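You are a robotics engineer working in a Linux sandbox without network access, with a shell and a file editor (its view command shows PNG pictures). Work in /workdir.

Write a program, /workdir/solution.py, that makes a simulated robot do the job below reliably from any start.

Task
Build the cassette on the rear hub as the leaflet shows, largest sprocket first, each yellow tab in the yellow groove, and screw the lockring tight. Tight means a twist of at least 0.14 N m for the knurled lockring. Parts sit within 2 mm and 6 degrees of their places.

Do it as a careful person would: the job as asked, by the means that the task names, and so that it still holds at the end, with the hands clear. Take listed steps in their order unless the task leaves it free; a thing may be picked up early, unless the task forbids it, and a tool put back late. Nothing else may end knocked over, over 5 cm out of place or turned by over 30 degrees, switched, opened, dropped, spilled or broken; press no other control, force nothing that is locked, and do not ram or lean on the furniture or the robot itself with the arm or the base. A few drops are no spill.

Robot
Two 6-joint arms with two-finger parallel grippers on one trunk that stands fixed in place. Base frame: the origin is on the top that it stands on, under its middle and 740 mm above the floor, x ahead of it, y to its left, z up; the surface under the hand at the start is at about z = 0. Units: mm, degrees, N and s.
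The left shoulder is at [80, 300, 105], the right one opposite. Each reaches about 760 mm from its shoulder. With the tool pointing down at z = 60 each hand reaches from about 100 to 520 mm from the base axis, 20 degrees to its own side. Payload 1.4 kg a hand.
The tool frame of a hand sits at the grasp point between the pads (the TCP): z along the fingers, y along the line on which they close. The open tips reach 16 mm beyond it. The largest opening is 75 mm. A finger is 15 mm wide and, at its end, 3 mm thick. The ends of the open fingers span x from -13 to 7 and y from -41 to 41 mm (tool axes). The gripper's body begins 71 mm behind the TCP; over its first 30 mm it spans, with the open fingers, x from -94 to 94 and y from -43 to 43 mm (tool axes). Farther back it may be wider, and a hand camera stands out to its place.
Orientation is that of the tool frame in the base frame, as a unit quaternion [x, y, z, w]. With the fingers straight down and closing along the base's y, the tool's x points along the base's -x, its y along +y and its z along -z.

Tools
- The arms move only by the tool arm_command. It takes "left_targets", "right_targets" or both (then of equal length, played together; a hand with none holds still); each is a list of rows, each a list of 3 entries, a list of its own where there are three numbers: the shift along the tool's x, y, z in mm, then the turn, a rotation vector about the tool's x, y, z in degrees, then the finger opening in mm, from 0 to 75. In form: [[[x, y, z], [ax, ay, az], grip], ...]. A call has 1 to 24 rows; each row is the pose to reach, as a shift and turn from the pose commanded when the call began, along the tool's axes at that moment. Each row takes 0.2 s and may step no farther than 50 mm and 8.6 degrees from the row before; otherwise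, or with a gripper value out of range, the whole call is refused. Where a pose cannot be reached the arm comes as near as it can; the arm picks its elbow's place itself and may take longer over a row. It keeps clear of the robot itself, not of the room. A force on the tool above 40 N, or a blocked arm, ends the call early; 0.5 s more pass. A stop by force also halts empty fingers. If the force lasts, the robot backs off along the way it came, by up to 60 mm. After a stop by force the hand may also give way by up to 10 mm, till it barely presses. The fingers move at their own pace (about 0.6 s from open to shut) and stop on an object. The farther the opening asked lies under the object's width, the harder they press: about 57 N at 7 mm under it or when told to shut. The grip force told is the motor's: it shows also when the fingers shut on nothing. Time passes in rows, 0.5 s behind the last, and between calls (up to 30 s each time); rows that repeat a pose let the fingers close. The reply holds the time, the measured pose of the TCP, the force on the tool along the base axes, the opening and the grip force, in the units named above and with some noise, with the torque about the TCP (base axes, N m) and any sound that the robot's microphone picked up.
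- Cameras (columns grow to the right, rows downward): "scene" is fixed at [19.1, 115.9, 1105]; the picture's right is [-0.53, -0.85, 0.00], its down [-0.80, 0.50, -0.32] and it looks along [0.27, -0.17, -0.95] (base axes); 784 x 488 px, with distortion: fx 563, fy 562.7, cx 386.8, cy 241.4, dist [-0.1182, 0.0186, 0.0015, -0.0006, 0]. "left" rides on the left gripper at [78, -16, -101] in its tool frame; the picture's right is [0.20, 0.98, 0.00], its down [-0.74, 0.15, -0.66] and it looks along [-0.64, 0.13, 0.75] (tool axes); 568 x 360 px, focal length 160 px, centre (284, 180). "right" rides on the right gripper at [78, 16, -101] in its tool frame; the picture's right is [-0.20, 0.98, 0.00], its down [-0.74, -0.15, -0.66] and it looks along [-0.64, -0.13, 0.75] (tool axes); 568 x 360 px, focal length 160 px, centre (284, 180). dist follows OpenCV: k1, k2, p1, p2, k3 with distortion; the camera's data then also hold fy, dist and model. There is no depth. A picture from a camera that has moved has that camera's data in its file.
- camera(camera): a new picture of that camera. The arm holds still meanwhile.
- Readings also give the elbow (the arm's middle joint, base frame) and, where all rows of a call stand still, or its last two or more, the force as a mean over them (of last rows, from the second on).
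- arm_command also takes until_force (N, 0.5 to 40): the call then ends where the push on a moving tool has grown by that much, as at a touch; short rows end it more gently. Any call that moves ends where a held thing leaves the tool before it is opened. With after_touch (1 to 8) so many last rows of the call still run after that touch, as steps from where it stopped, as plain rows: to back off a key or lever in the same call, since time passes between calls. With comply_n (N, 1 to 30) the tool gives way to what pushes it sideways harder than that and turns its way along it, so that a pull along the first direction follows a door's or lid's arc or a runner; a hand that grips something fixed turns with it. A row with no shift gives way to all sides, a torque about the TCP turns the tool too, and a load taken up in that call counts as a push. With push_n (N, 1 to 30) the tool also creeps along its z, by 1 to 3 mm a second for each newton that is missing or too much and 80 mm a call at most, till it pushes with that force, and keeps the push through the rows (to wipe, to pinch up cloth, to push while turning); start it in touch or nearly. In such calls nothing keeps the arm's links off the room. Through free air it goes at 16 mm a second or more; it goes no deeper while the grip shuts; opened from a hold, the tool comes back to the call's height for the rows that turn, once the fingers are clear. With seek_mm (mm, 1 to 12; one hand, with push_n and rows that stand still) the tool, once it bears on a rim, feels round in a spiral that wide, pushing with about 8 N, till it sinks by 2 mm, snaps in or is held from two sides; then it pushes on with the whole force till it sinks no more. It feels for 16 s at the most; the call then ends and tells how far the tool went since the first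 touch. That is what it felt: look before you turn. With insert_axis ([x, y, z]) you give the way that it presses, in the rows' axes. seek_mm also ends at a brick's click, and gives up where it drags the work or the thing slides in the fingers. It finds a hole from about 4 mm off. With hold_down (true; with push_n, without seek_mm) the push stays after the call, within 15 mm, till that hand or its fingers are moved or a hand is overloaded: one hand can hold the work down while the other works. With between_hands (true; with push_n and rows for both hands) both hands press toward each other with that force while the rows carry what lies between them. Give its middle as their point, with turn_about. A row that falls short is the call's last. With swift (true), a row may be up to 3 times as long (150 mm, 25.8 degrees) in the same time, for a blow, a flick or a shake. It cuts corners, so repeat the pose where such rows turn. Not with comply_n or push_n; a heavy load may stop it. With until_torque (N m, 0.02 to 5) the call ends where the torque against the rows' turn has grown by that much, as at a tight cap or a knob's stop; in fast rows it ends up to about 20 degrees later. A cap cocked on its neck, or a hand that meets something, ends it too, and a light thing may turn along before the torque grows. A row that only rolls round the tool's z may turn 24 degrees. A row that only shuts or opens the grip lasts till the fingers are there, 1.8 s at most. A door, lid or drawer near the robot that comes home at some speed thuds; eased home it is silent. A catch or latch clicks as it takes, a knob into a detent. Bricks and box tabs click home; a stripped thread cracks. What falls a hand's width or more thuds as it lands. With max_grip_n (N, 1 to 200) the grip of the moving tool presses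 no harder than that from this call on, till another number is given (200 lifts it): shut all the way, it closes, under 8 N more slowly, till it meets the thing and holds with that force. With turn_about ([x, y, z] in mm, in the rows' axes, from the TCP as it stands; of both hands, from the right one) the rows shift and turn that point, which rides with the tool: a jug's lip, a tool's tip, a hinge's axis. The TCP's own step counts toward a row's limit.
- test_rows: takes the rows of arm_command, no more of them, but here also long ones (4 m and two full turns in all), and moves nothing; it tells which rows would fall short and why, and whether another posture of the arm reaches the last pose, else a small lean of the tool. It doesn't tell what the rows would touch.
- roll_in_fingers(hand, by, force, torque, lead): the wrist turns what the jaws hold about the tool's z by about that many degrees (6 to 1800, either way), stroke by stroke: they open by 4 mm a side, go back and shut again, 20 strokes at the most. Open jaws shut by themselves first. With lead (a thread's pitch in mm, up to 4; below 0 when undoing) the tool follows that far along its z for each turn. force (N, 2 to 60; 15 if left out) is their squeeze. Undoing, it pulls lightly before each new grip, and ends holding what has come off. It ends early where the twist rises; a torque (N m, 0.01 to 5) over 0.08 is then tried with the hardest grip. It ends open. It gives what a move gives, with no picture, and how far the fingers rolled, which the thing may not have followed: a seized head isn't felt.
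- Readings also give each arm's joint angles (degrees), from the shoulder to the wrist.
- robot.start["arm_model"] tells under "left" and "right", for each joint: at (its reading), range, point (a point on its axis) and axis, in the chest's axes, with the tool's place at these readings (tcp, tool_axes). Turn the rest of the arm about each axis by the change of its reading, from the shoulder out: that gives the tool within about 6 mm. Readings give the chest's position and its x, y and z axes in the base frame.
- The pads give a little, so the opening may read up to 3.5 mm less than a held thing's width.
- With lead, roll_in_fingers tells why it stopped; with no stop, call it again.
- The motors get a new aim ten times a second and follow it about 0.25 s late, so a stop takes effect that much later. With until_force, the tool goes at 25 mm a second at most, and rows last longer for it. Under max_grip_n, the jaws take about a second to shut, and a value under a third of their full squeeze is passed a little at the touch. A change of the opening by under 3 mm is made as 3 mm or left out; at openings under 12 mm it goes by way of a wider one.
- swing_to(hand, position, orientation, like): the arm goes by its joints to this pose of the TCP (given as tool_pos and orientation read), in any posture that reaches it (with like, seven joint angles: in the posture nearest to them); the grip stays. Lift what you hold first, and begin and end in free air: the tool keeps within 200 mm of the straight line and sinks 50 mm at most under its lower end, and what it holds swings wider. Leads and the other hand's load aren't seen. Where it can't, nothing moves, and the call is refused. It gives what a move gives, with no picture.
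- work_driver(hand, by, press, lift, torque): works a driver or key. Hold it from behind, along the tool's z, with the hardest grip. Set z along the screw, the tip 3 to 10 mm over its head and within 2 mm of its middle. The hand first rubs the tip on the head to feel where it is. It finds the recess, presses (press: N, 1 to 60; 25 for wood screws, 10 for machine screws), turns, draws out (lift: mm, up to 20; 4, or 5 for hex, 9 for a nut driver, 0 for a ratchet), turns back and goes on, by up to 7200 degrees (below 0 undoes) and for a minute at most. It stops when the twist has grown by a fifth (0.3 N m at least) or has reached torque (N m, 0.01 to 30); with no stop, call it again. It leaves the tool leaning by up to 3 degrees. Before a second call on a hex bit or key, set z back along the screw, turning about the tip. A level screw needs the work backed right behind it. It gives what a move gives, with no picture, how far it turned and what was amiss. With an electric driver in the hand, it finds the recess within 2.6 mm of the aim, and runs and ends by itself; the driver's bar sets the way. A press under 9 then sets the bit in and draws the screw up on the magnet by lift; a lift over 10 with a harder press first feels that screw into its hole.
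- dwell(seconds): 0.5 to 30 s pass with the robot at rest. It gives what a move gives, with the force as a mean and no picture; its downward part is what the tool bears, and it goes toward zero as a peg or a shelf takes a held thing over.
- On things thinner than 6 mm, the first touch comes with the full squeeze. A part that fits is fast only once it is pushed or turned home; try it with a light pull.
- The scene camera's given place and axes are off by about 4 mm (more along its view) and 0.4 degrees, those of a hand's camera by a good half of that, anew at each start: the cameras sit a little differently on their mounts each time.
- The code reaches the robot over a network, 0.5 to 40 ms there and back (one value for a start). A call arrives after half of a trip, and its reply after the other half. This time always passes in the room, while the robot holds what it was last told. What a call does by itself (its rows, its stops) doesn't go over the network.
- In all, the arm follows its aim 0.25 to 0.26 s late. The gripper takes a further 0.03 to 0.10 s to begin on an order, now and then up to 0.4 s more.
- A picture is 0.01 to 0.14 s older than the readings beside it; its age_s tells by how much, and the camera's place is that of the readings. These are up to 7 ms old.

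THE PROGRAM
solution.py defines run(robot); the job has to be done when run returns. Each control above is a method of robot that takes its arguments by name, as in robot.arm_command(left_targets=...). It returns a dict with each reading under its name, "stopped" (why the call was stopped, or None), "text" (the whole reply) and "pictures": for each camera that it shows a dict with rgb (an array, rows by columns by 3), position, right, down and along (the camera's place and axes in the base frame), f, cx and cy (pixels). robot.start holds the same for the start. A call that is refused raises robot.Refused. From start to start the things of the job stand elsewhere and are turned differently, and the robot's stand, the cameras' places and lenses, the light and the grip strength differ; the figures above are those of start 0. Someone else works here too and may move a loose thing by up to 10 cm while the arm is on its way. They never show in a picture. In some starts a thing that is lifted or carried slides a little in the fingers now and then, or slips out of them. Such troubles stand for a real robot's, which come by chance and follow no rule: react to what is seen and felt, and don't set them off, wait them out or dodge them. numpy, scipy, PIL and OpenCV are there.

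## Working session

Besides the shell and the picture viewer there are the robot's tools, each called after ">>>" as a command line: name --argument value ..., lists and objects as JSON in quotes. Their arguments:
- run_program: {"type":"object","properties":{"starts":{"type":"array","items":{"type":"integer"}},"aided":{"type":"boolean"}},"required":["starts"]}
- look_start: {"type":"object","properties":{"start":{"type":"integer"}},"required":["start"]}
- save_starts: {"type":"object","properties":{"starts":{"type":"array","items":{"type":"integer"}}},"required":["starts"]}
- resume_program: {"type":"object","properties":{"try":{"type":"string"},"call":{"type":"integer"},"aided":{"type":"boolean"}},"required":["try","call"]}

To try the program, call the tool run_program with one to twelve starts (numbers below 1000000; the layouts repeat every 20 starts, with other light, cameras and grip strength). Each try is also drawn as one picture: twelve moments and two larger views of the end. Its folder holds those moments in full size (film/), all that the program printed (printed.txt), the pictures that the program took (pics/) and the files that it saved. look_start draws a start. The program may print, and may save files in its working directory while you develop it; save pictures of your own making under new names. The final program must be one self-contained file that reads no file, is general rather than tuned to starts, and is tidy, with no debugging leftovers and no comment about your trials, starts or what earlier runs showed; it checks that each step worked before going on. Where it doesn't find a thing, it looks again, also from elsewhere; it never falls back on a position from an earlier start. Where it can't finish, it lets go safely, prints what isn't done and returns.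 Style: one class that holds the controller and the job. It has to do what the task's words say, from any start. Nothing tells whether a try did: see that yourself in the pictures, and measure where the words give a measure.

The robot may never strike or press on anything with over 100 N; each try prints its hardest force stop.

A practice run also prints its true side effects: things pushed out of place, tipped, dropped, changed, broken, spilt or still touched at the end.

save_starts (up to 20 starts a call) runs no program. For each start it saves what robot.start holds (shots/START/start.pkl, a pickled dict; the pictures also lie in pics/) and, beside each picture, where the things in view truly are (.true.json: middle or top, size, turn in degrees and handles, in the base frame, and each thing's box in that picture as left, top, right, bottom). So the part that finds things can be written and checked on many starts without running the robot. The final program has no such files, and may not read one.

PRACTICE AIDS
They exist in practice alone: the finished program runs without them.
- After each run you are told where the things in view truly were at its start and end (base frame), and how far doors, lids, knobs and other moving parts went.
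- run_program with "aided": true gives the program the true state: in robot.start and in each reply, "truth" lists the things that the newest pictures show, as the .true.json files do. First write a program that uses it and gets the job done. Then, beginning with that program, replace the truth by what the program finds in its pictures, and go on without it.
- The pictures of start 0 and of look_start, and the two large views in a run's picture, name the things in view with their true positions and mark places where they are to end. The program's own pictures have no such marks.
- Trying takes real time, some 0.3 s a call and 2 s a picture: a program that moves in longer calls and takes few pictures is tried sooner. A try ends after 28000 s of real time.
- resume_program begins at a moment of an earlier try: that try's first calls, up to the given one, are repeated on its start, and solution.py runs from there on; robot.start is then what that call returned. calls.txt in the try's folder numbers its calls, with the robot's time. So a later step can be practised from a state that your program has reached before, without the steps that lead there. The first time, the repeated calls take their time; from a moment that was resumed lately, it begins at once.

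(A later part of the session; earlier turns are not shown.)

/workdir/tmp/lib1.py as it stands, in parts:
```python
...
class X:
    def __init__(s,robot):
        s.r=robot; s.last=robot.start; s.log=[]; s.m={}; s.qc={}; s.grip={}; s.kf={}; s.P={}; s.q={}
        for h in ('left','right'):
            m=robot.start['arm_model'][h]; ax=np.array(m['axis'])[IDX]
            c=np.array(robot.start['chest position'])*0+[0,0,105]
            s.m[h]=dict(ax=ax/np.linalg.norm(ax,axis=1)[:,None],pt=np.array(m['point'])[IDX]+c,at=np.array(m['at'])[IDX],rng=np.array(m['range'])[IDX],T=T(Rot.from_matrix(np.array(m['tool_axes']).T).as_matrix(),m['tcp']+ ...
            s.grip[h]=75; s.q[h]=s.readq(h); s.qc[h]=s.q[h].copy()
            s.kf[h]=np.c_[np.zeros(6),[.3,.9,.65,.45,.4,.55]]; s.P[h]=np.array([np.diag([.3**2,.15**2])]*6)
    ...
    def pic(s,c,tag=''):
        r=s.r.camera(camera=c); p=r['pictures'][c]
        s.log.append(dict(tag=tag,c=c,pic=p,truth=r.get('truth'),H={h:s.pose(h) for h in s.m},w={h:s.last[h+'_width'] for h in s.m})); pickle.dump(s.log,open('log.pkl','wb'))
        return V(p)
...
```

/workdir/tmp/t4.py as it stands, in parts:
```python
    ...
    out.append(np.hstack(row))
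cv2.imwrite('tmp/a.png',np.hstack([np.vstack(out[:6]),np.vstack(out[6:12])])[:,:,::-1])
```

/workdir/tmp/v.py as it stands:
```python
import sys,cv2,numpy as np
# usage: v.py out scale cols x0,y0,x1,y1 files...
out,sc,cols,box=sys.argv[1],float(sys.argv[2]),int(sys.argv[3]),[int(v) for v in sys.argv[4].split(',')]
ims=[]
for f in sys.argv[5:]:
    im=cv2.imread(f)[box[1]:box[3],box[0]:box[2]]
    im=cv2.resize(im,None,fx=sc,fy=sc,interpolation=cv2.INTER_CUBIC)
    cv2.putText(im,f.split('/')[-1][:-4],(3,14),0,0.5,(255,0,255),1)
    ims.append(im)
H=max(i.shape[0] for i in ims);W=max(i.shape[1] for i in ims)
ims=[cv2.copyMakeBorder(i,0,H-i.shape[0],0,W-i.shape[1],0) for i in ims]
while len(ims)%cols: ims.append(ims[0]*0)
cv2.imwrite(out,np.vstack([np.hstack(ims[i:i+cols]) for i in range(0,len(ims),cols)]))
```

View /workdir/tmp/b.png

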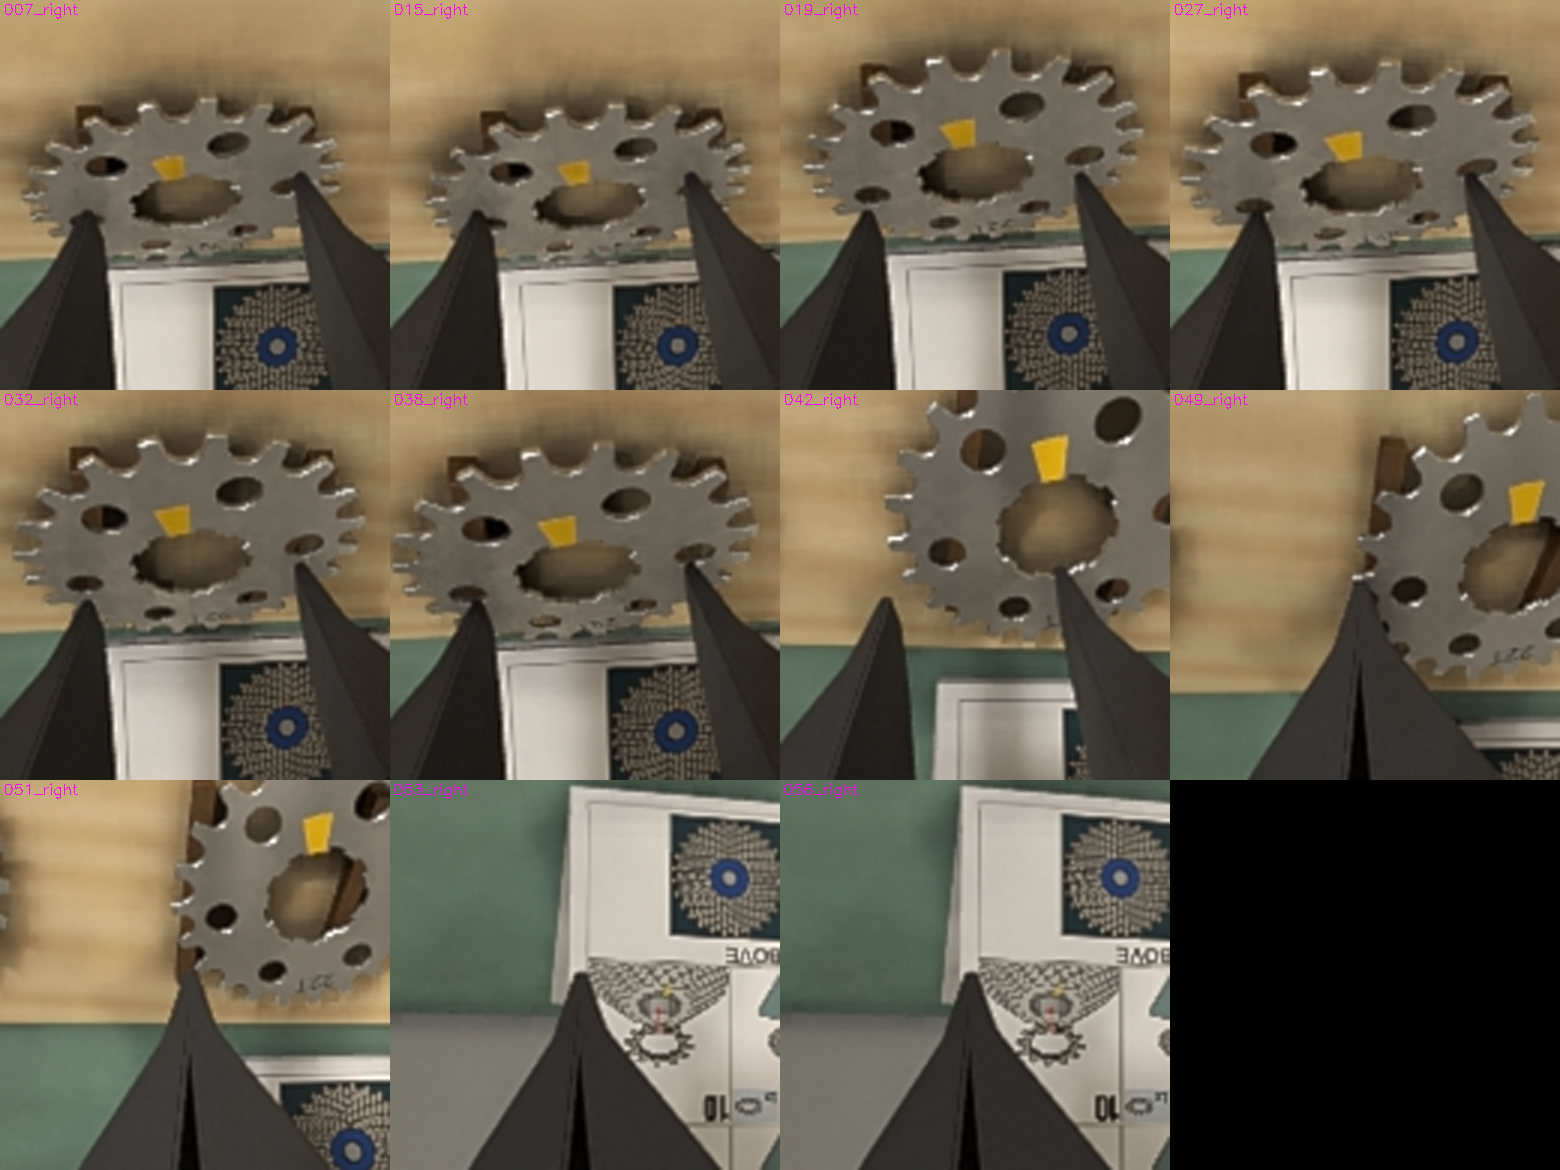

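```bash
cd /workdir
cat > tmp/vis1.py <<'E'
import numpy as np, cv2, json, pickle
from types import SimpleNamespace as NS
from scipy.spatial.transform import Rotation as Rot
np.set_printoptions(suppress=True,linewidth=200,precision=2)
inv=np.linalg.inv
def T(R=np.eye(3),p=(0,0,0)):
    M=np.eye(4); M[:3,:3]=R; M[:3,3]=p; return M
def rvec(R): return cv2.Rodrigues(np.ascontiguousarray(R[:3,:3]))[0].ravel()
def rmat(v): return cv2.Rodrigues(np.array(v,float))[0]
def rx(a): return rmat([np.radians(a),0,0])
def ry(a): return rmat([0,np.radians(a),0])
def rz(a): return rmat([0,0,np.radians(a)])
def ap(M,P): return P@M[:3,:3].T+M[:3,3]
def six(M): return np.r_[M[:3,3],np.degrees(rvec(M))]
def unsix(x): return T(rmat(np.radians(x[3:])),x[:3])
class V:
    def __init__(s,pic):
        if isinstance(pic,str):
            d=json.load(open(pic[:-4]+'.json')); d['rgb']=cv2.imread(pic)[:,:,::-1].copy(); pic=d
        s.rgb=pic['rgb']; s.f=pic['f']; s.c=np.array([pic['cx'],pic['cy']])-0.5
        R=np.array([pic['right'],pic['down'],pic['along']],float).T
        s.T=T(Rot.from_matrix(R).as_matrix(),pic['position']); s.im=s.rgb.astype(np.float32)
        s.log=np.log(cv2.GaussianBlur(s.im,(0,0),.6)+12); s.free=np.ones(s.rgb.shape[:2],np.float32)
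    def proj(s,P): return P[...,:2]/P[...,2:]*s.f+s.c
    def rect(s,M,half,res,im=None):
        g=np.arange(-half,half+res/2,res); X,Y=np.meshgrid(g,-g)
        return samp(s.rgb if im is None else im,s.proj(ap(M,np.dstack([X,Y,0*X]))),cv2.INTER_CUBIC)
def samp(im,uv,how=cv2.INTER_LINEAR):
    uv=uv.astype(np.float32); return cv2.remap(im,uv[...,0],uv[...,1],how)
METAL=(-1,0,1); YELLOW=(.5,.5,-1); RED=(1,-1,0); BLUE=(-1,0,1)
# edge rows: point(3) normal(3) tangent(3) wall colour(3)
def edges(P,N,wall,col):
    n=len(P); return np.c_[P,N,np.cross([0,0,1.],N),np.full(n,wall),np.tile(col,(n,1))]
def arc(r,ang,c=(0,0),z=0,sg=1,wall=0,col=METAL):
    a=np.radians(ang); N=np.c_[np.cos(a),np.sin(a),0*a]; return edges(N*r+[c[0],c[1],z],sg*N,wall,col)
def circle(r,n,**k): return arc(r,np.arange(n)*360/n,**k)
def line(a,b,n,z=0,wall=0,col=METAL):
    a=np.array([*a,z]); b=np.array([*b,z]); t=(b-a)/np.linalg.norm(b-a)
    return edges(a+(b-a)*((np.arange(n)+.5)/n)[:,None],np.tile([t[1],-t[0],0],(n,1)),wall,col)
def turned(m,a):
    m=m.copy(); R=rz(a)
    for k in (0,3,6): m[:,k:k+3]=m[:,k:k+3]@R.T
    return m
def sprocket(N):
    Rp=6.35/np.sin(np.pi/N); t=4.3 if N==12 else 1.8
    gap=arc(4.0,180+np.array([-65,-32,0,32,65]),c=(Rp,0),sg=-1,wall=t)
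    out=[turned(gap,(k+.5)*360/N) for k in range(N)]+[circle(Rp+2.3,N,wall=1.8)]
    if N>=20: out+=[turned(circle(5.2,10,c=(Rp-13.3,0),sg=-1,wall=t),30+60*k) for k in range(6)]
    out.append(circle(17,36,sg=-1,wall=t))
    return np.vstack(out)
def outline(v,M,mod):
    cam=inv(M)[:3,3]; P=mod[:,:3].copy(); P[:,2]-=mod[:,9]*(((cam-P)*mod[:,3:6]).sum(1)>0)
    uv=v.proj(ap(M,P)); t=v.proj(ap(M,P+.1*mod[:,6:9]))-uv; n=np.c_[t[:,1],-t[:,0]]; n/=np.linalg.norm(n,axis=1)[:,None]
    n*=np.sign(((v.proj(ap(M,P+.1*mod[:,3:6]))-uv)*n).sum(1))[:,None]
    return P,uv,n
def score(v,Ms,mod,d=1.3,cap=.25):
    P,uv,n=outline(v,Ms[0],mod)
    uv=v.proj(P@Ms[:,:3,:3].transpose(0,2,1)+Ms[:,None,:3,3])
    c=((samp(v.log,uv-d*n)-samp(v.log,uv+d*n))*mod[:,10:13]).sum(2); f=samp(v.free,uv)>.99
    return (c.clip(-cap,cap)*f).sum(1)/cap/np.maximum(f.sum(1),.4*len(mod))
def refine(v,M,mod,M0=None,sig=(20,20,20,10,10,10),rs=(3,2,1.5,1.2,1.2)):
    M0=M if M0 is None else M0; Pi=np.diag(np.r_[1/np.array(sig,float)**2,1/.3**2]); grow=0
    for r in rs:
        P,uv,n=outline(v,M,mod); s=np.arange(-r-1,r+1.01,.25); q=uv[:,None]+(s+grow)[None,:,None]*n[:,None]
        pr=(samp(v.log,q)*mod[:,None,10:13]).sum(2); ch=pr[:,:-8]-pr[:,8:]
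        pr=samp(v.im,q,cv2.INTER_CUBIC); g=np.linalg.norm(pr[:,2:-6]-pr[:,6:-2],axis=2); s=s[4:-4]
        sc=(ch.clip(0,.3)*(np.sqrt(g) if r<2.5 else 1))*np.exp(-.5*(s/(1.5*r))**2)
        k=sc.argmax(1); i=np.arange(len(k)); w=np.maximum(sc-.6*sc.max(1)[:,None],0)*(abs(s-s[k][:,None])<1.3)+1e-9*(s==s[k][:,None])
        d=(w*s).sum(1)/w.sum(1)+grow
        w0=(ch[i,k]/.2).clip(0,1)**2*(k>0)*(k<len(s)-1)*(samp(v.free,q).min(1)>.99)
        tg=uv+d[:,None]*n
        for it in range(3):
            C=ap(M,P); u=v.proj(C); e=((u-tg)*n).sum(1)+grow
            gr=np.c_[n,-(n*C[:,:2]).sum(1)/C[:,2]]*(v.f/C[:,2:])@M[:3,:3]
            J=np.c_[gr,np.radians(np.cross(P,gr)),np.ones(len(P))]
            w=w0/(1+(e/(r/3))**2)/.7**2; x0=np.r_[six(inv(M0)@M),grow]; H=J.T@(J*w[:,None])+Pi
            x=-np.linalg.solve(H,J.T@(w*e)+Pi@x0); M=M@unsix(x[:6]); grow+=x[6]
    return NS(M=M,rms=np.sqrt((w*e*e).sum()/max(w.sum(),1e-6)),cov=inv(H)[:6,:6],grow=grow,score=score(v,M[None],mod)[0],w=w,e=e)
def search(v,M0,mod,sig,n=3000,keep=4,prior=None):
    rng=np.random.default_rng(0); X=rng.normal(size=(n,6))*sig; X[0]=0
    D=np.tile(np.eye(4),(n,1,1)); D[:,:3,:3]=Rot.from_rotvec(X[:,3:],degrees=True).as_matrix(); D[:,:3,3]=X[:,:3]
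    Ms=M0@D; s=score(v,Ms,mod,2.)
    return max((refine(v,Ms[k],mod,M0,2*np.array(sig) if prior is None else prior) for k in np.argsort(-s)[:keep]),key=lambda f:f.score)
def draw(v,M,mod,sc=4,pad=40):
    im=cv2.resize(v.rgb,None,fx=sc,fy=sc,interpolation=cv2.INTER_CUBIC)
    uv=(outline(v,M,mod)[1]+.5)*sc-.5
    for u in uv: cv2.circle(im,tuple(int(round(k)) for k in u),1,(255,0,255),-1)
    a=np.maximum(uv.min(0).astype(int)-pad,0); b=uv.max(0).astype(int)+pad
    return im[a[1]:b[1],a[0]:b[0]]
def mont(ims,cols,out='tmp/a.png'):
    H=max(i.shape[0] for i in ims);W=max(i.shape[1] for i in ims)
    ims=[cv2.copyMakeBorder(i,0,H-i.shape[0],0,W-i.shape[1],0) for i in ims]
    while len(ims)%cols: ims.append(ims[0]*0)
    cv2.imwrite(out,np.vstack([np.hstack(ims[i:i+cols]) for i in range(0,len(ims),cols)])[:,:,::-1])
E
cat > tmp/t5.py <<'E'
import sys,time; sys.path.insert(0,'tmp')
from vis1 import *
W=T(rz(-73-90),(438,-310,18)); mod=sprocket(22); acc=[];wt=[]
for run in ('004_start0','005_start0','007_start0'):
  for l in pickle.load(open(f'runs/{run}/log.pkl','rb'))[:8]:
    v=V(l['pic']); dark=(v.im.max(2)<62); dark[:140]=0; dark=cv2.morphologyEx(dark.astype(np.uint8),cv2.MORPH_OPEN,np.ones((3,3)))
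    n,lab=cv2.connectedComponents(dark); big=np.isin(lab,[k for k in range(1,n) if (lab==k).sum()>800])
    v.free=1-cv2.dilate(big.astype(np.float32),np.ones((5,5)))
    t=time.time(); f=search(v,inv(v.T)@W,mod,[4,4,3,2.5,2.5,2]); E=W@inv(v.T@f.M); tp=l['H']['right'][:3,3]
    print(run,ap(E,tp)-tp,np.degrees(rvec(E)),'%.2f %.2f %.2f t%.2f'%(f.rms,f.score,f.grow,time.time()-t),np.sqrt(np.diag(f.cov)))
    if run<'007': acc.append(v.rect(f.M,50,.1).astype(float)); wt.append(v.rect(f.M,50,.1,v.free)[...,None].clip(0,1)+1e-6)
im=(np.sum(np.array(acc)*wt,0)/np.sum(wt,0)).astype(np.uint8)
for p in mod: cv2.circle(im,(int(round(500+p[0]*10)),int(round(500-p[1]*10))),1,(255,0,255),-1)
mont([im],1)
E
python3 tmp/t5.py
```

```text
004_start0 [ 3.44 -1.78 -3.63] [1.86 3.   0.13] 0.19 0.83 -0.08 t0.17 [0.15 0.09 0.39 0.51 0.48 0.17]
004_start0 [ 4.21 -0.92 -2.98] [1.91 3.05 0.33] 0.22 0.83 -0.08 t0.08 [0.32 0.12 0.5  0.56 0.4  0.21]
004_start0 [ 3.59  0.87 -2.14] [1.9  3.21 0.43] 0.22 0.81 -0.11 t0.09 [0.36 0.14 0.51 0.52 0.4  0.21]
004_start0 [ 3.58 -1.2  -4.03] [1.82 3.1  0.25] 0.21 0.81 -0.11 t0.10 [0.26 0.11 0.43 0.51 0.38 0.2 ]
004_start0 [ 3.52 -0.78 -2.25] [1.99 3.4  0.54] 0.20 0.82 -0.15 t0.09 [0.25 0.11 0.39 0.46 0.34 0.2 ]
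004_start0 [ 4.08 -1.81 -3.18] [2.04 3.23 0.38] 0.20 0.82 -0.10 t0.10 [0.23 0.11 0.42 0.5  0.38 0.2 ]
004_start0 [ 3.45 -0.82 -2.15] [1.86 3.31 0.44] 0.21 0.82 -0.15 t0.10 [0.23 0.11 0.37 0.44 0.34 0.19]
004_start0 [ 4.26 -1.77 -3.85] [1.81 3.43 0.25] 0.20 0.82 -0.13 t0.09 [0.22 0.11 0.41 0.5  0.39 0.19]
005_start0 [ 3.41 -1.78 -3.63] [1.87 2.95 0.14] 0.19 0.83 -0.08 t0.09 [0.15 0.09 0.39 0.51 0.49 0.17]
005_start0 [ 3.58 -1.5  -3.81] [1.91 3.52 0.32] 0.20 0.82 -0.13 t0.09 [0.19 0.1  0.37 0.49 0.39 0.18]
005_start0 [ 3.36 -2.   -2.21] [2.04 3.27 0.42] 0.20 0.80 -0.17 t0.09 [0.18 0.1  0.33 0.42 0.34 0.17]
005_start0 [ 3.78 -2.03 -3.38] [2.   3.28 0.42] 0.19 0.84 -0.15 t0.08 [0.17 0.09 0.34 0.44 0.38 0.17]
005_start0 [ 3.55 -0.5  -2.33] [1.87 3.33 0.35] 0.22 0.84 -0.16 t0.09 [0.17 0.1  0.32 0.43 0.35 0.17]
005_start0 [ 3.66 -1.35 -3.23] [1.72 3.32 0.35] 0.20 0.84 -0.13 t0.08 [0.15 0.09 0.32 0.43 0.39 0.16]
005_start0 [ 3.37 -1.3  -2.29] [1.98 3.47 0.4 ] 0.21 0.83 -0.17 t0.08 [0.16 0.1  0.31 0.45 0.36 0.17]
005_start0 [ 3.54 -0.27 -2.15] [1.9  3.08 0.6 ] 0.18 0.74 -0.26 t0.09 [0.16 0.09 0.27 0.32 0.38 0.16]
007_start0 [ 3.95 -0.57 -6.66] [1.42 2.78 1.14] 0.21 0.75 -0.34 t0.09 [0.25 0.08 0.23 0.22 0.22 0.18]
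007_start0 [ 4.2   1.94 -7.17] [1.05 2.84 1.09] 0.27 0.53 -0.17 t0.08 [0.64 0.22 0.35 0.34 0.3  0.42]
007_start0 [ 4.07  1.26 -5.62] [1.2  2.8  1.27] 0.28 0.49 -0.16 t0.09 [0.69 0.22 0.35 0.33 0.31 0.45]
007_start0 [ 4.36 -0.27 -6.66] [1.33 2.86 1.25] 0.25 0.62 -0.25 t0.10 [0.46 0.13 0.29 0.27 0.25 0.29]
007_start0 [ 4.35  0.21 -5.73] [1.17 2.87 1.32] 0.28 0.55 -0.27 t0.10 [0.48 0.16 0.27 0.27 0.27 0.33]
007_start0 [ 3.84 -1.16 -6.59] [1.22 2.9  1.15] 0.25 0.63 -0.27 t0.08 [0.41 0.13 0.26 0.25 0.24 0.29]
007_start0 [ 3.87 -0.88 -5.84] [1.1  3.   1.37] 0.26 0.56 -0.36 t0.08 [0.44 0.15 0.26 0.27 0.27 0.32]
007_start0 [ 3.46  1.99 -3.87] [2.02 3.   1.14] 0.19 0.83 -0.21 t0.08 [0.2  0.09 0.28 0.28 0.3  0.16]
```

View /workdir/tmp/a.png

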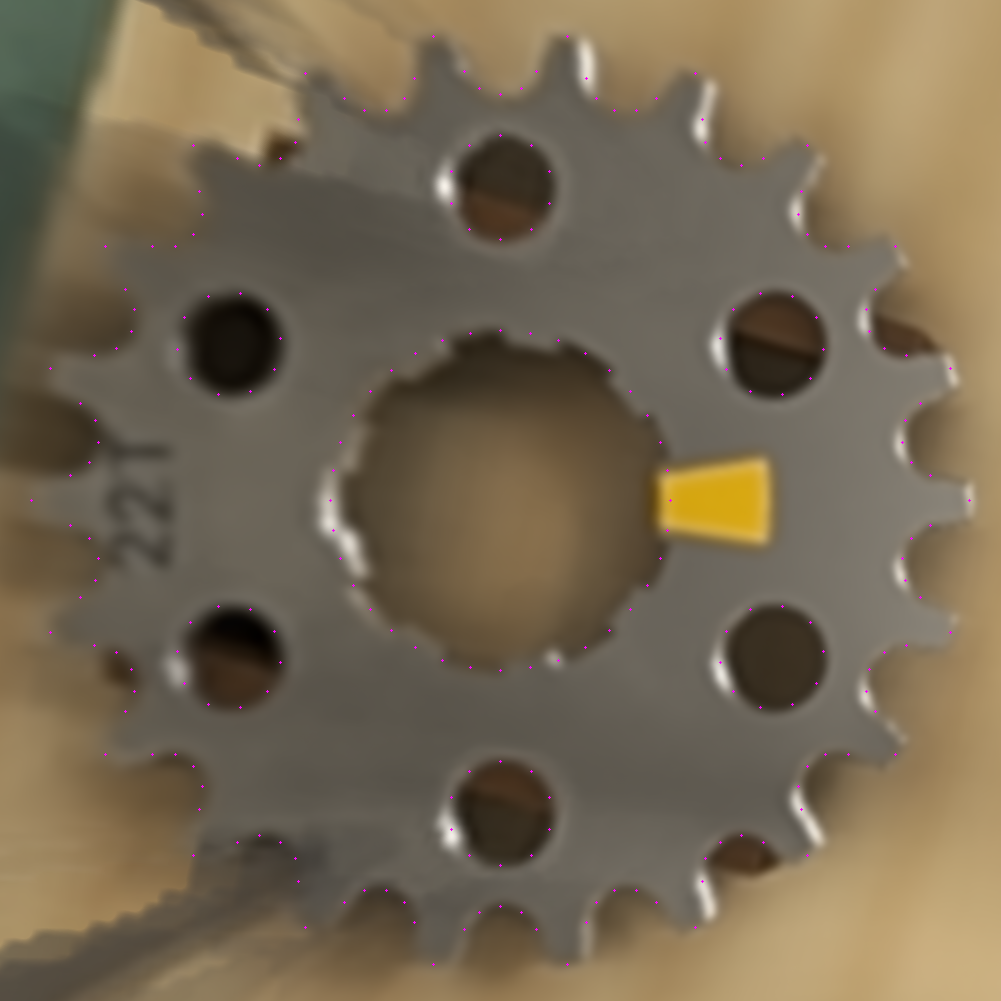

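```bash
cd /workdir; cat > tmp/t6.py <<'E'
import sys,time; sys.path.insert(0,'tmp')
from vis1 import *
d=pickle.load(open('shots/4/start.pkl','rb'))
ims=[]
for h in ('right','left'):
    v=V(d['pictures'][h]); x0,y0=(190,135) if h=='right' else (190,135)
    im=cv2.resize((255*(v.rgb[y0:y0+85,x0:x0+200]/255)**.7).astype(np.uint8),None,fx=8,fy=8,interpolation=cv2.INTER_CUBIC)
    ims.append(im)
mont(ims,1)
E
python3 tmp/t6.py
```

```text
(no output)
```

View /workdir/tmp/a.png

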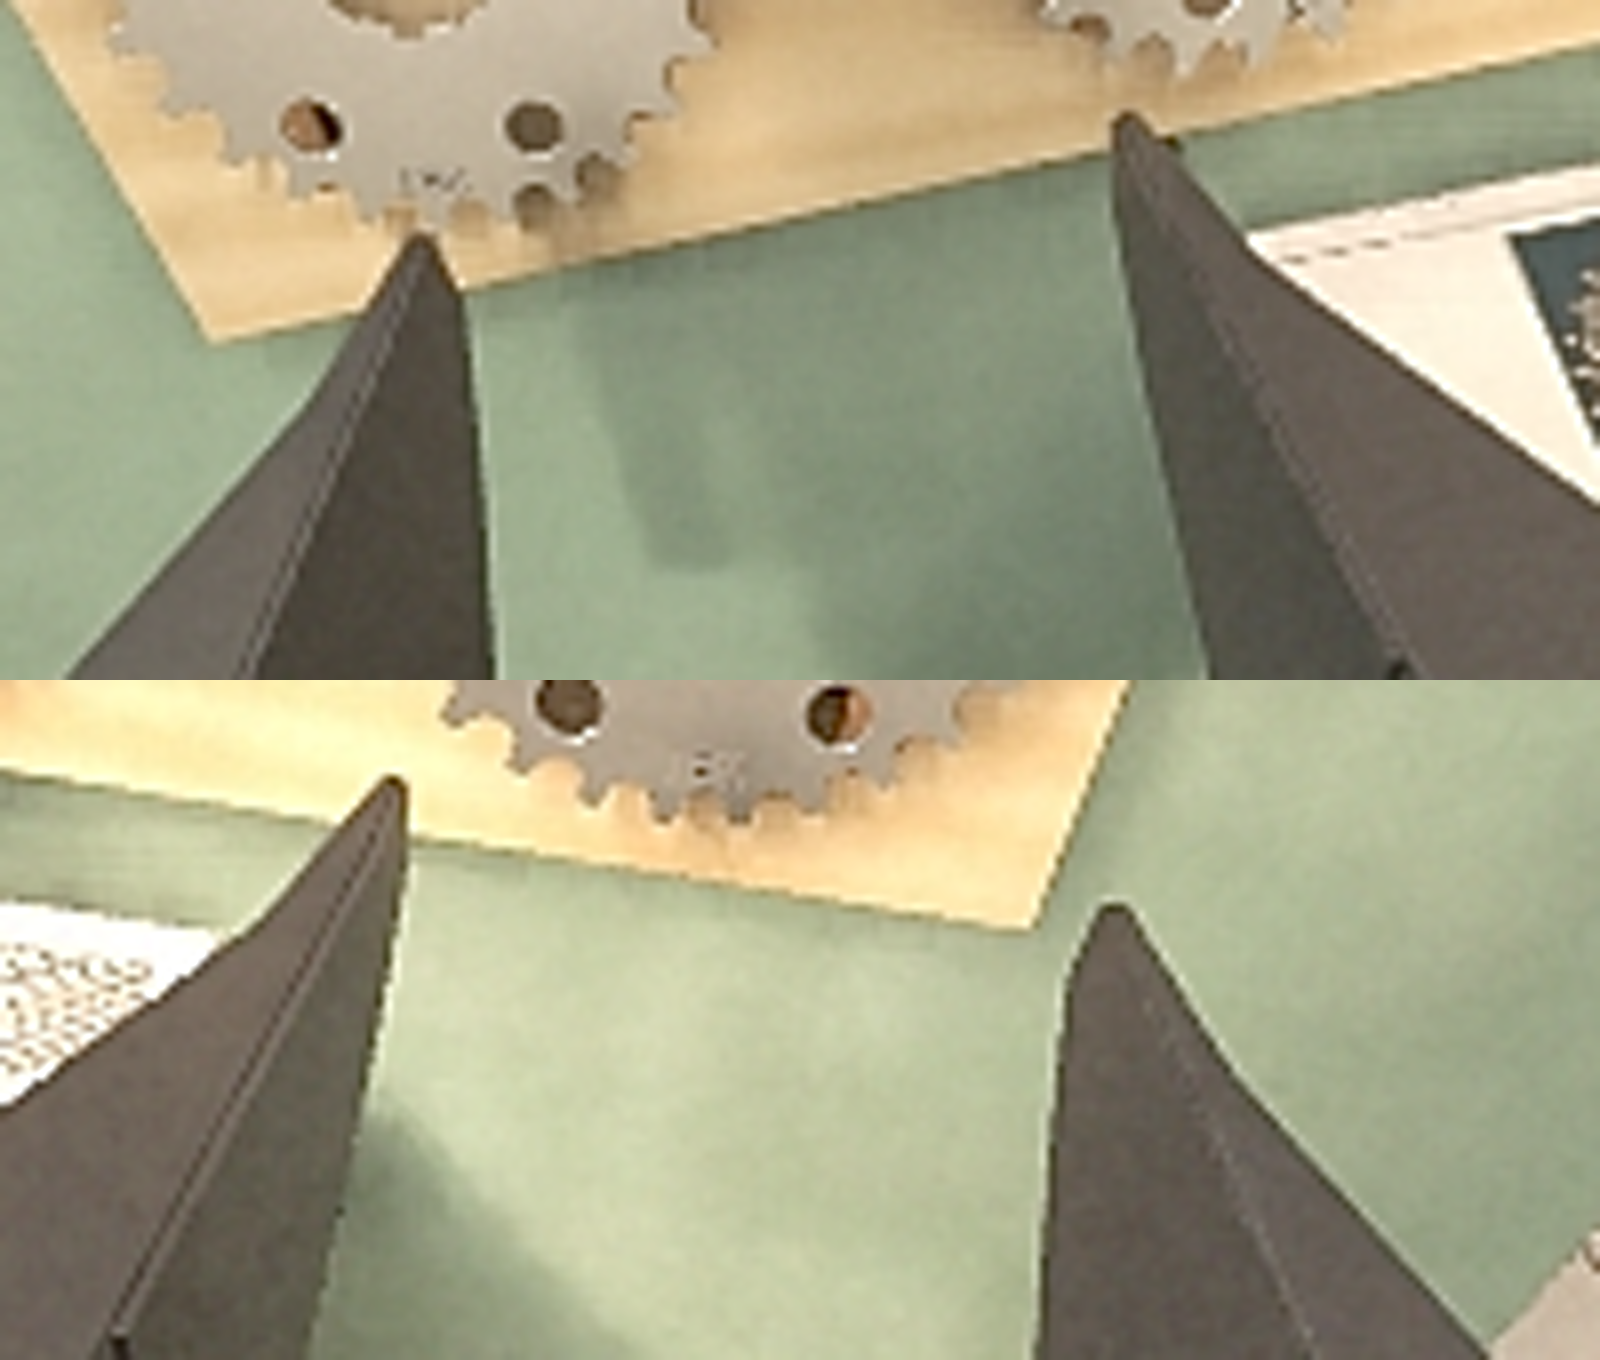

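```bash
cd /workdir; ls; ls tmp runs; cat tmp/vis1.py
```

```text
pics
runs
shots
solution.py
start0
tmp
runs:
002_start0
003_start3
004_start0
005_start0
006_start0
007_start0

tmp:
a.png
b.png
board.png
kin.py
leaf.png
lib0.py
lib1.py
m0.png
m1.png
m2.png
m3.png
m4.png
mont.py
t1.py
t2.py
t3.py
t4.py
t5.py
t6.py
v.py
vis0.py
vis1.py
import numpy as np, cv2, json, pickle
from types import SimpleNamespace as NS
from scipy.spatial.transform import Rotation as Rot
np.set_printoptions(suppress=True,linewidth=200,precision=2)
inv=np.linalg.inv
def T(R=np.eye(3),p=(0,0,0)):
    M=np.eye(4); M[:3,:3]=R; M[:3,3]=p; return M
def rvec(R): return cv2.Rodrigues(np.ascontiguousarray(R[:3,:3]))[0].ravel()
def rmat(v): return cv2.Rodrigues(np.array(v,float))[0]
def rx(a): return rmat([np.radians(a),0,0])
def ry(a): return rmat([0,np.radians(a),0])
def rz(a): return rmat([0,0,np.radians(a)])
def ap(M,P): return P@M[:3,:3].T+M[:3,3]
def six(M): return np.r_[M[:3,3],np.degrees(rvec(M))]
def unsix(x): return T(rmat(np.radians(x[3:])),x[:3])
class V:
    def __init__(s,pic):
        if isinstance(pic,str):
            d=json.load(open(pic[:-4]+'.json')); d['rgb']=cv2.imread(pic)[:,:,::-1].copy(); pic=d
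        s.rgb=pic['rgb']; s.f=pic['f']; s.c=np.array([pic['cx'],pic['cy']])-0.5
        R=np.array([pic['right'],pic['down'],pic['along']],float).T
        s.T=T(Rot.from_matrix(R).as_matrix(),pic['position']); s.im=s.rgb.astype(np.float32)
        s.log=np.log(cv2.GaussianBlur(s.im,(0,0),.6)+12); s.free=np.ones(s.rgb.shape[:2],np.float32)
    def proj(s,P): return P[...,:2]/P[...,2:]*s.f+s.c
    def rect(s,M,half,res,im=None):
        g=np.arange(-half,half+res/2,res); X,Y=np.meshgrid(g,-g)
        return samp(s.rgb if im is None else im,s.proj(ap(M,np.dstack([X,Y,0*X]))),cv2.INTER_CUBIC)
def samp(im,uv,how=cv2.INTER_LINEAR):
    uv=uv.astype(np.float32); return cv2.remap(im,uv[...,0],uv[...,1],how)
METAL=(-1,0,1); YELLOW=(.5,.5,-1); RED=(1,-1,0); BLUE=(-1,0,1)
# edge rows: point(3) normal(3) tangent(3) wall colour(3)
def edges(P,N,wall,col):
    n=len(P); return np.c_[P,N,np.cross([0,0,1.],N),np.full(n,wall),np.tile(col,(n,1))]
def arc(r,ang,c=(0,0),z=0,sg=1,wall=0,col=METAL):
    a=np.radians(ang); N=np.c_[np.cos(a),np.sin(a),0*a]; return edges(N*r+[c[0],c[1],z],sg*N,wall,col)
def circle(r,n,**k): return arc(r,np.arange(n)*360/n,**k)
def line(a,b,n,z=0,wall=0,col=METAL):
    a=np.array([*a,z]); b=np.array([*b,z]); t=(b-a)/np.linalg.norm(b-a)
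    return edges(a+(b-a)*((np.arange(n)+.5)/n)[:,None],np.tile([t[1],-t[0],0],(n,1)),wall,col)
def turned(m,a):
    m=m.copy(); R=rz(a)
    for k in (0,3,6): m[:,k:k+3]=m[:,k:k+3]@R.T
    return m
def sprocket(N):
    Rp=6.35/np.sin(np.pi/N); t=4.3 if N==12 else 1.8
    gap=arc(4.0,180+np.array([-65,-32,0,32,65]),c=(Rp,0),sg=-1,wall=t)
    out=[turned(gap,(k+.5)*360/N) for k in range(N)]+[circle(Rp+2.3,N,wall=1.8)]
    if N>=20: out+=[turned(circle(5.2,10,c=(Rp-13.3,0),sg=-1,wall=t),30+60*k) for k in range(6)]
    out.append(circle(17,36,sg=-1,wall=t))
    return np.vstack(out)
def outline(v,M,mod):
    cam=inv(M)[:3,3]; P=mod[:,:3].copy(); P[:,2]-=mod[:,9]*(((cam-P)*mod[:,3:6]).sum(1)>0)
    uv=v.proj(ap(M,P)); t=v.proj(ap(M,P+.1*mod[:,6:9]))-uv; n=np.c_[t[:,1],-t[:,0]]; n/=np.linalg.norm(n,axis=1)[:,None]
    n*=np.sign(((v.proj(ap(M,P+.1*mod[:,3:6]))-uv)*n).sum(1))[:,None]
    return P,uv,n
def score(v,Ms,mod,d=1.3,cap=.25):
    P,uv,n=outline(v,Ms[0],mod)
    uv=v.proj(P@Ms[:,:3,:3].transpose(0,2,1)+Ms[:,None,:3,3])
    c=((samp(v.log,uv-d*n)-samp(v.log,uv+d*n))*mod[:,10:13]).sum(2); f=samp(v.free,uv)>.99
    return (c.clip(-cap,cap)*f).sum(1)/cap/np.maximum(f.sum(1),.4*len(mod))
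def refine(v,M,mod,M0=None,sig=(20,20,20,10,10,10),rs=(3,2,1.5,1.2,1.2)):
    M0=M if M0 is None else M0; Pi=np.diag(np.r_[1/np.array(sig,float)**2,1/.3**2]); grow=0
    for r in rs:
        P,uv,n=outline(v,M,mod); s=np.arange(-r-1,r+1.01,.25); q=uv[:,None]+(s+grow)[None,:,None]*n[:,None]
        pr=(samp(v.log,q)*mod[:,None,10:13]).sum(2); ch=pr[:,:-8]-pr[:,8:]
        pr=samp(v.im,q,cv2.INTER_CUBIC); g=np.linalg.norm(pr[:,2:-6]-pr[:,6:-2],axis=2); s=s[4:-4]
        sc=(ch.clip(0,.3)*(np.sqrt(g) if r<2.5 else 1))*np.exp(-.5*(s/(1.5*r))**2)
        k=sc.argmax(1); i=np.arange(len(k)); w=np.maximum(sc-.6*sc.max(1)[:,None],0)*(abs(s-s[k][:,None])<1.3)+1e-9*(s==s[k][:,None])
        d=(w*s).sum(1)/w.sum(1)+grow
        w0=(ch[i,k]/.2).clip(0,1)**2*(k>0)*(k<len(s)-1)*(samp(v.free,q).min(1)>.99)
        tg=uv+d[:,None]*n
        for it in range(3):
            C=ap(M,P); u=v.proj(C); e=((u-tg)*n).sum(1)+grow
            gr=np.c_[n,-(n*C[:,:2]).sum(1)/C[:,2]]*(v.f/C[:,2:])@M[:3,:3]
            J=np.c_[gr,np.radians(np.cross(P,gr)),np.ones(len(P))]
            w=w0/(1+(e/(r/3))**2)/.7**2; x0=np.r_[six(inv(M0)@M),grow]; H=J.T@(J*w[:,None])+Pi
            x=-np.linalg.solve(H,J.T@(w*e)+Pi@x0); M=M@unsix(x[:6]); grow+=x[6]
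    return NS(M=M,rms=np.sqrt((w*e*e).sum()/max(w.sum(),1e-6)),cov=inv(H)[:6,:6],grow=grow,score=score(v,M[None],mod)[0],w=w,e=e)
def search(v,M0,mod,sig,n=3000,keep=4,prior=None):
    rng=np.random.default_rng(0); X=rng.normal(size=(n,6))*sig; X[0]=0
    D=np.tile(np.eye(4),(n,1,1)); D[:,:3,:3]=Rot.from_rotvec(X[:,3:],degrees=True).as_matrix(); D[:,:3,3]=X[:,:3]
    Ms=M0@D; s=score(v,Ms,mod,2.)
    return max((refine(v,Ms[k],mod,M0,2*np.array(sig) if prior is None else prior) for k in np.argsort(-s)[:keep]),key=lambda f:f.score)
def draw(v,M,mod,sc=4,pad=40):
    im=cv2.resize(v.rgb,None,fx=sc,fy=sc,interpolation=cv2.INTER_CUBIC)
    uv=(outline(v,M,mod)[1]+.5)*sc-.5
    for u in uv: cv2.circle(im,tuple(int(round(k)) for k in u),1,(255,0,255),-1)
    a=np.maximum(uv.min(0).astype(int)-pad,0); b=uv.max(0).astype(int)+pad
    return im[a[1]:b[1],a[0]:b[0]]
def mont(ims,cols,out='tmp/a.png'):
    H=max(i.shape[0] for i in ims);W=max(i.shape[1] for i in ims)
    ims=[cv2.copyMakeBorder(i,0,H-i.shape[0],0,W-i.shape[1],0) for i in ims]
    while len(ims)%cols: ims.append(ims[0]*0)
    cv2.imwrite(out,np.vstack([np.hstack(ims[i:i+cols]) for i in range(0,len(ims),cols)])[:,:,::-1])
```

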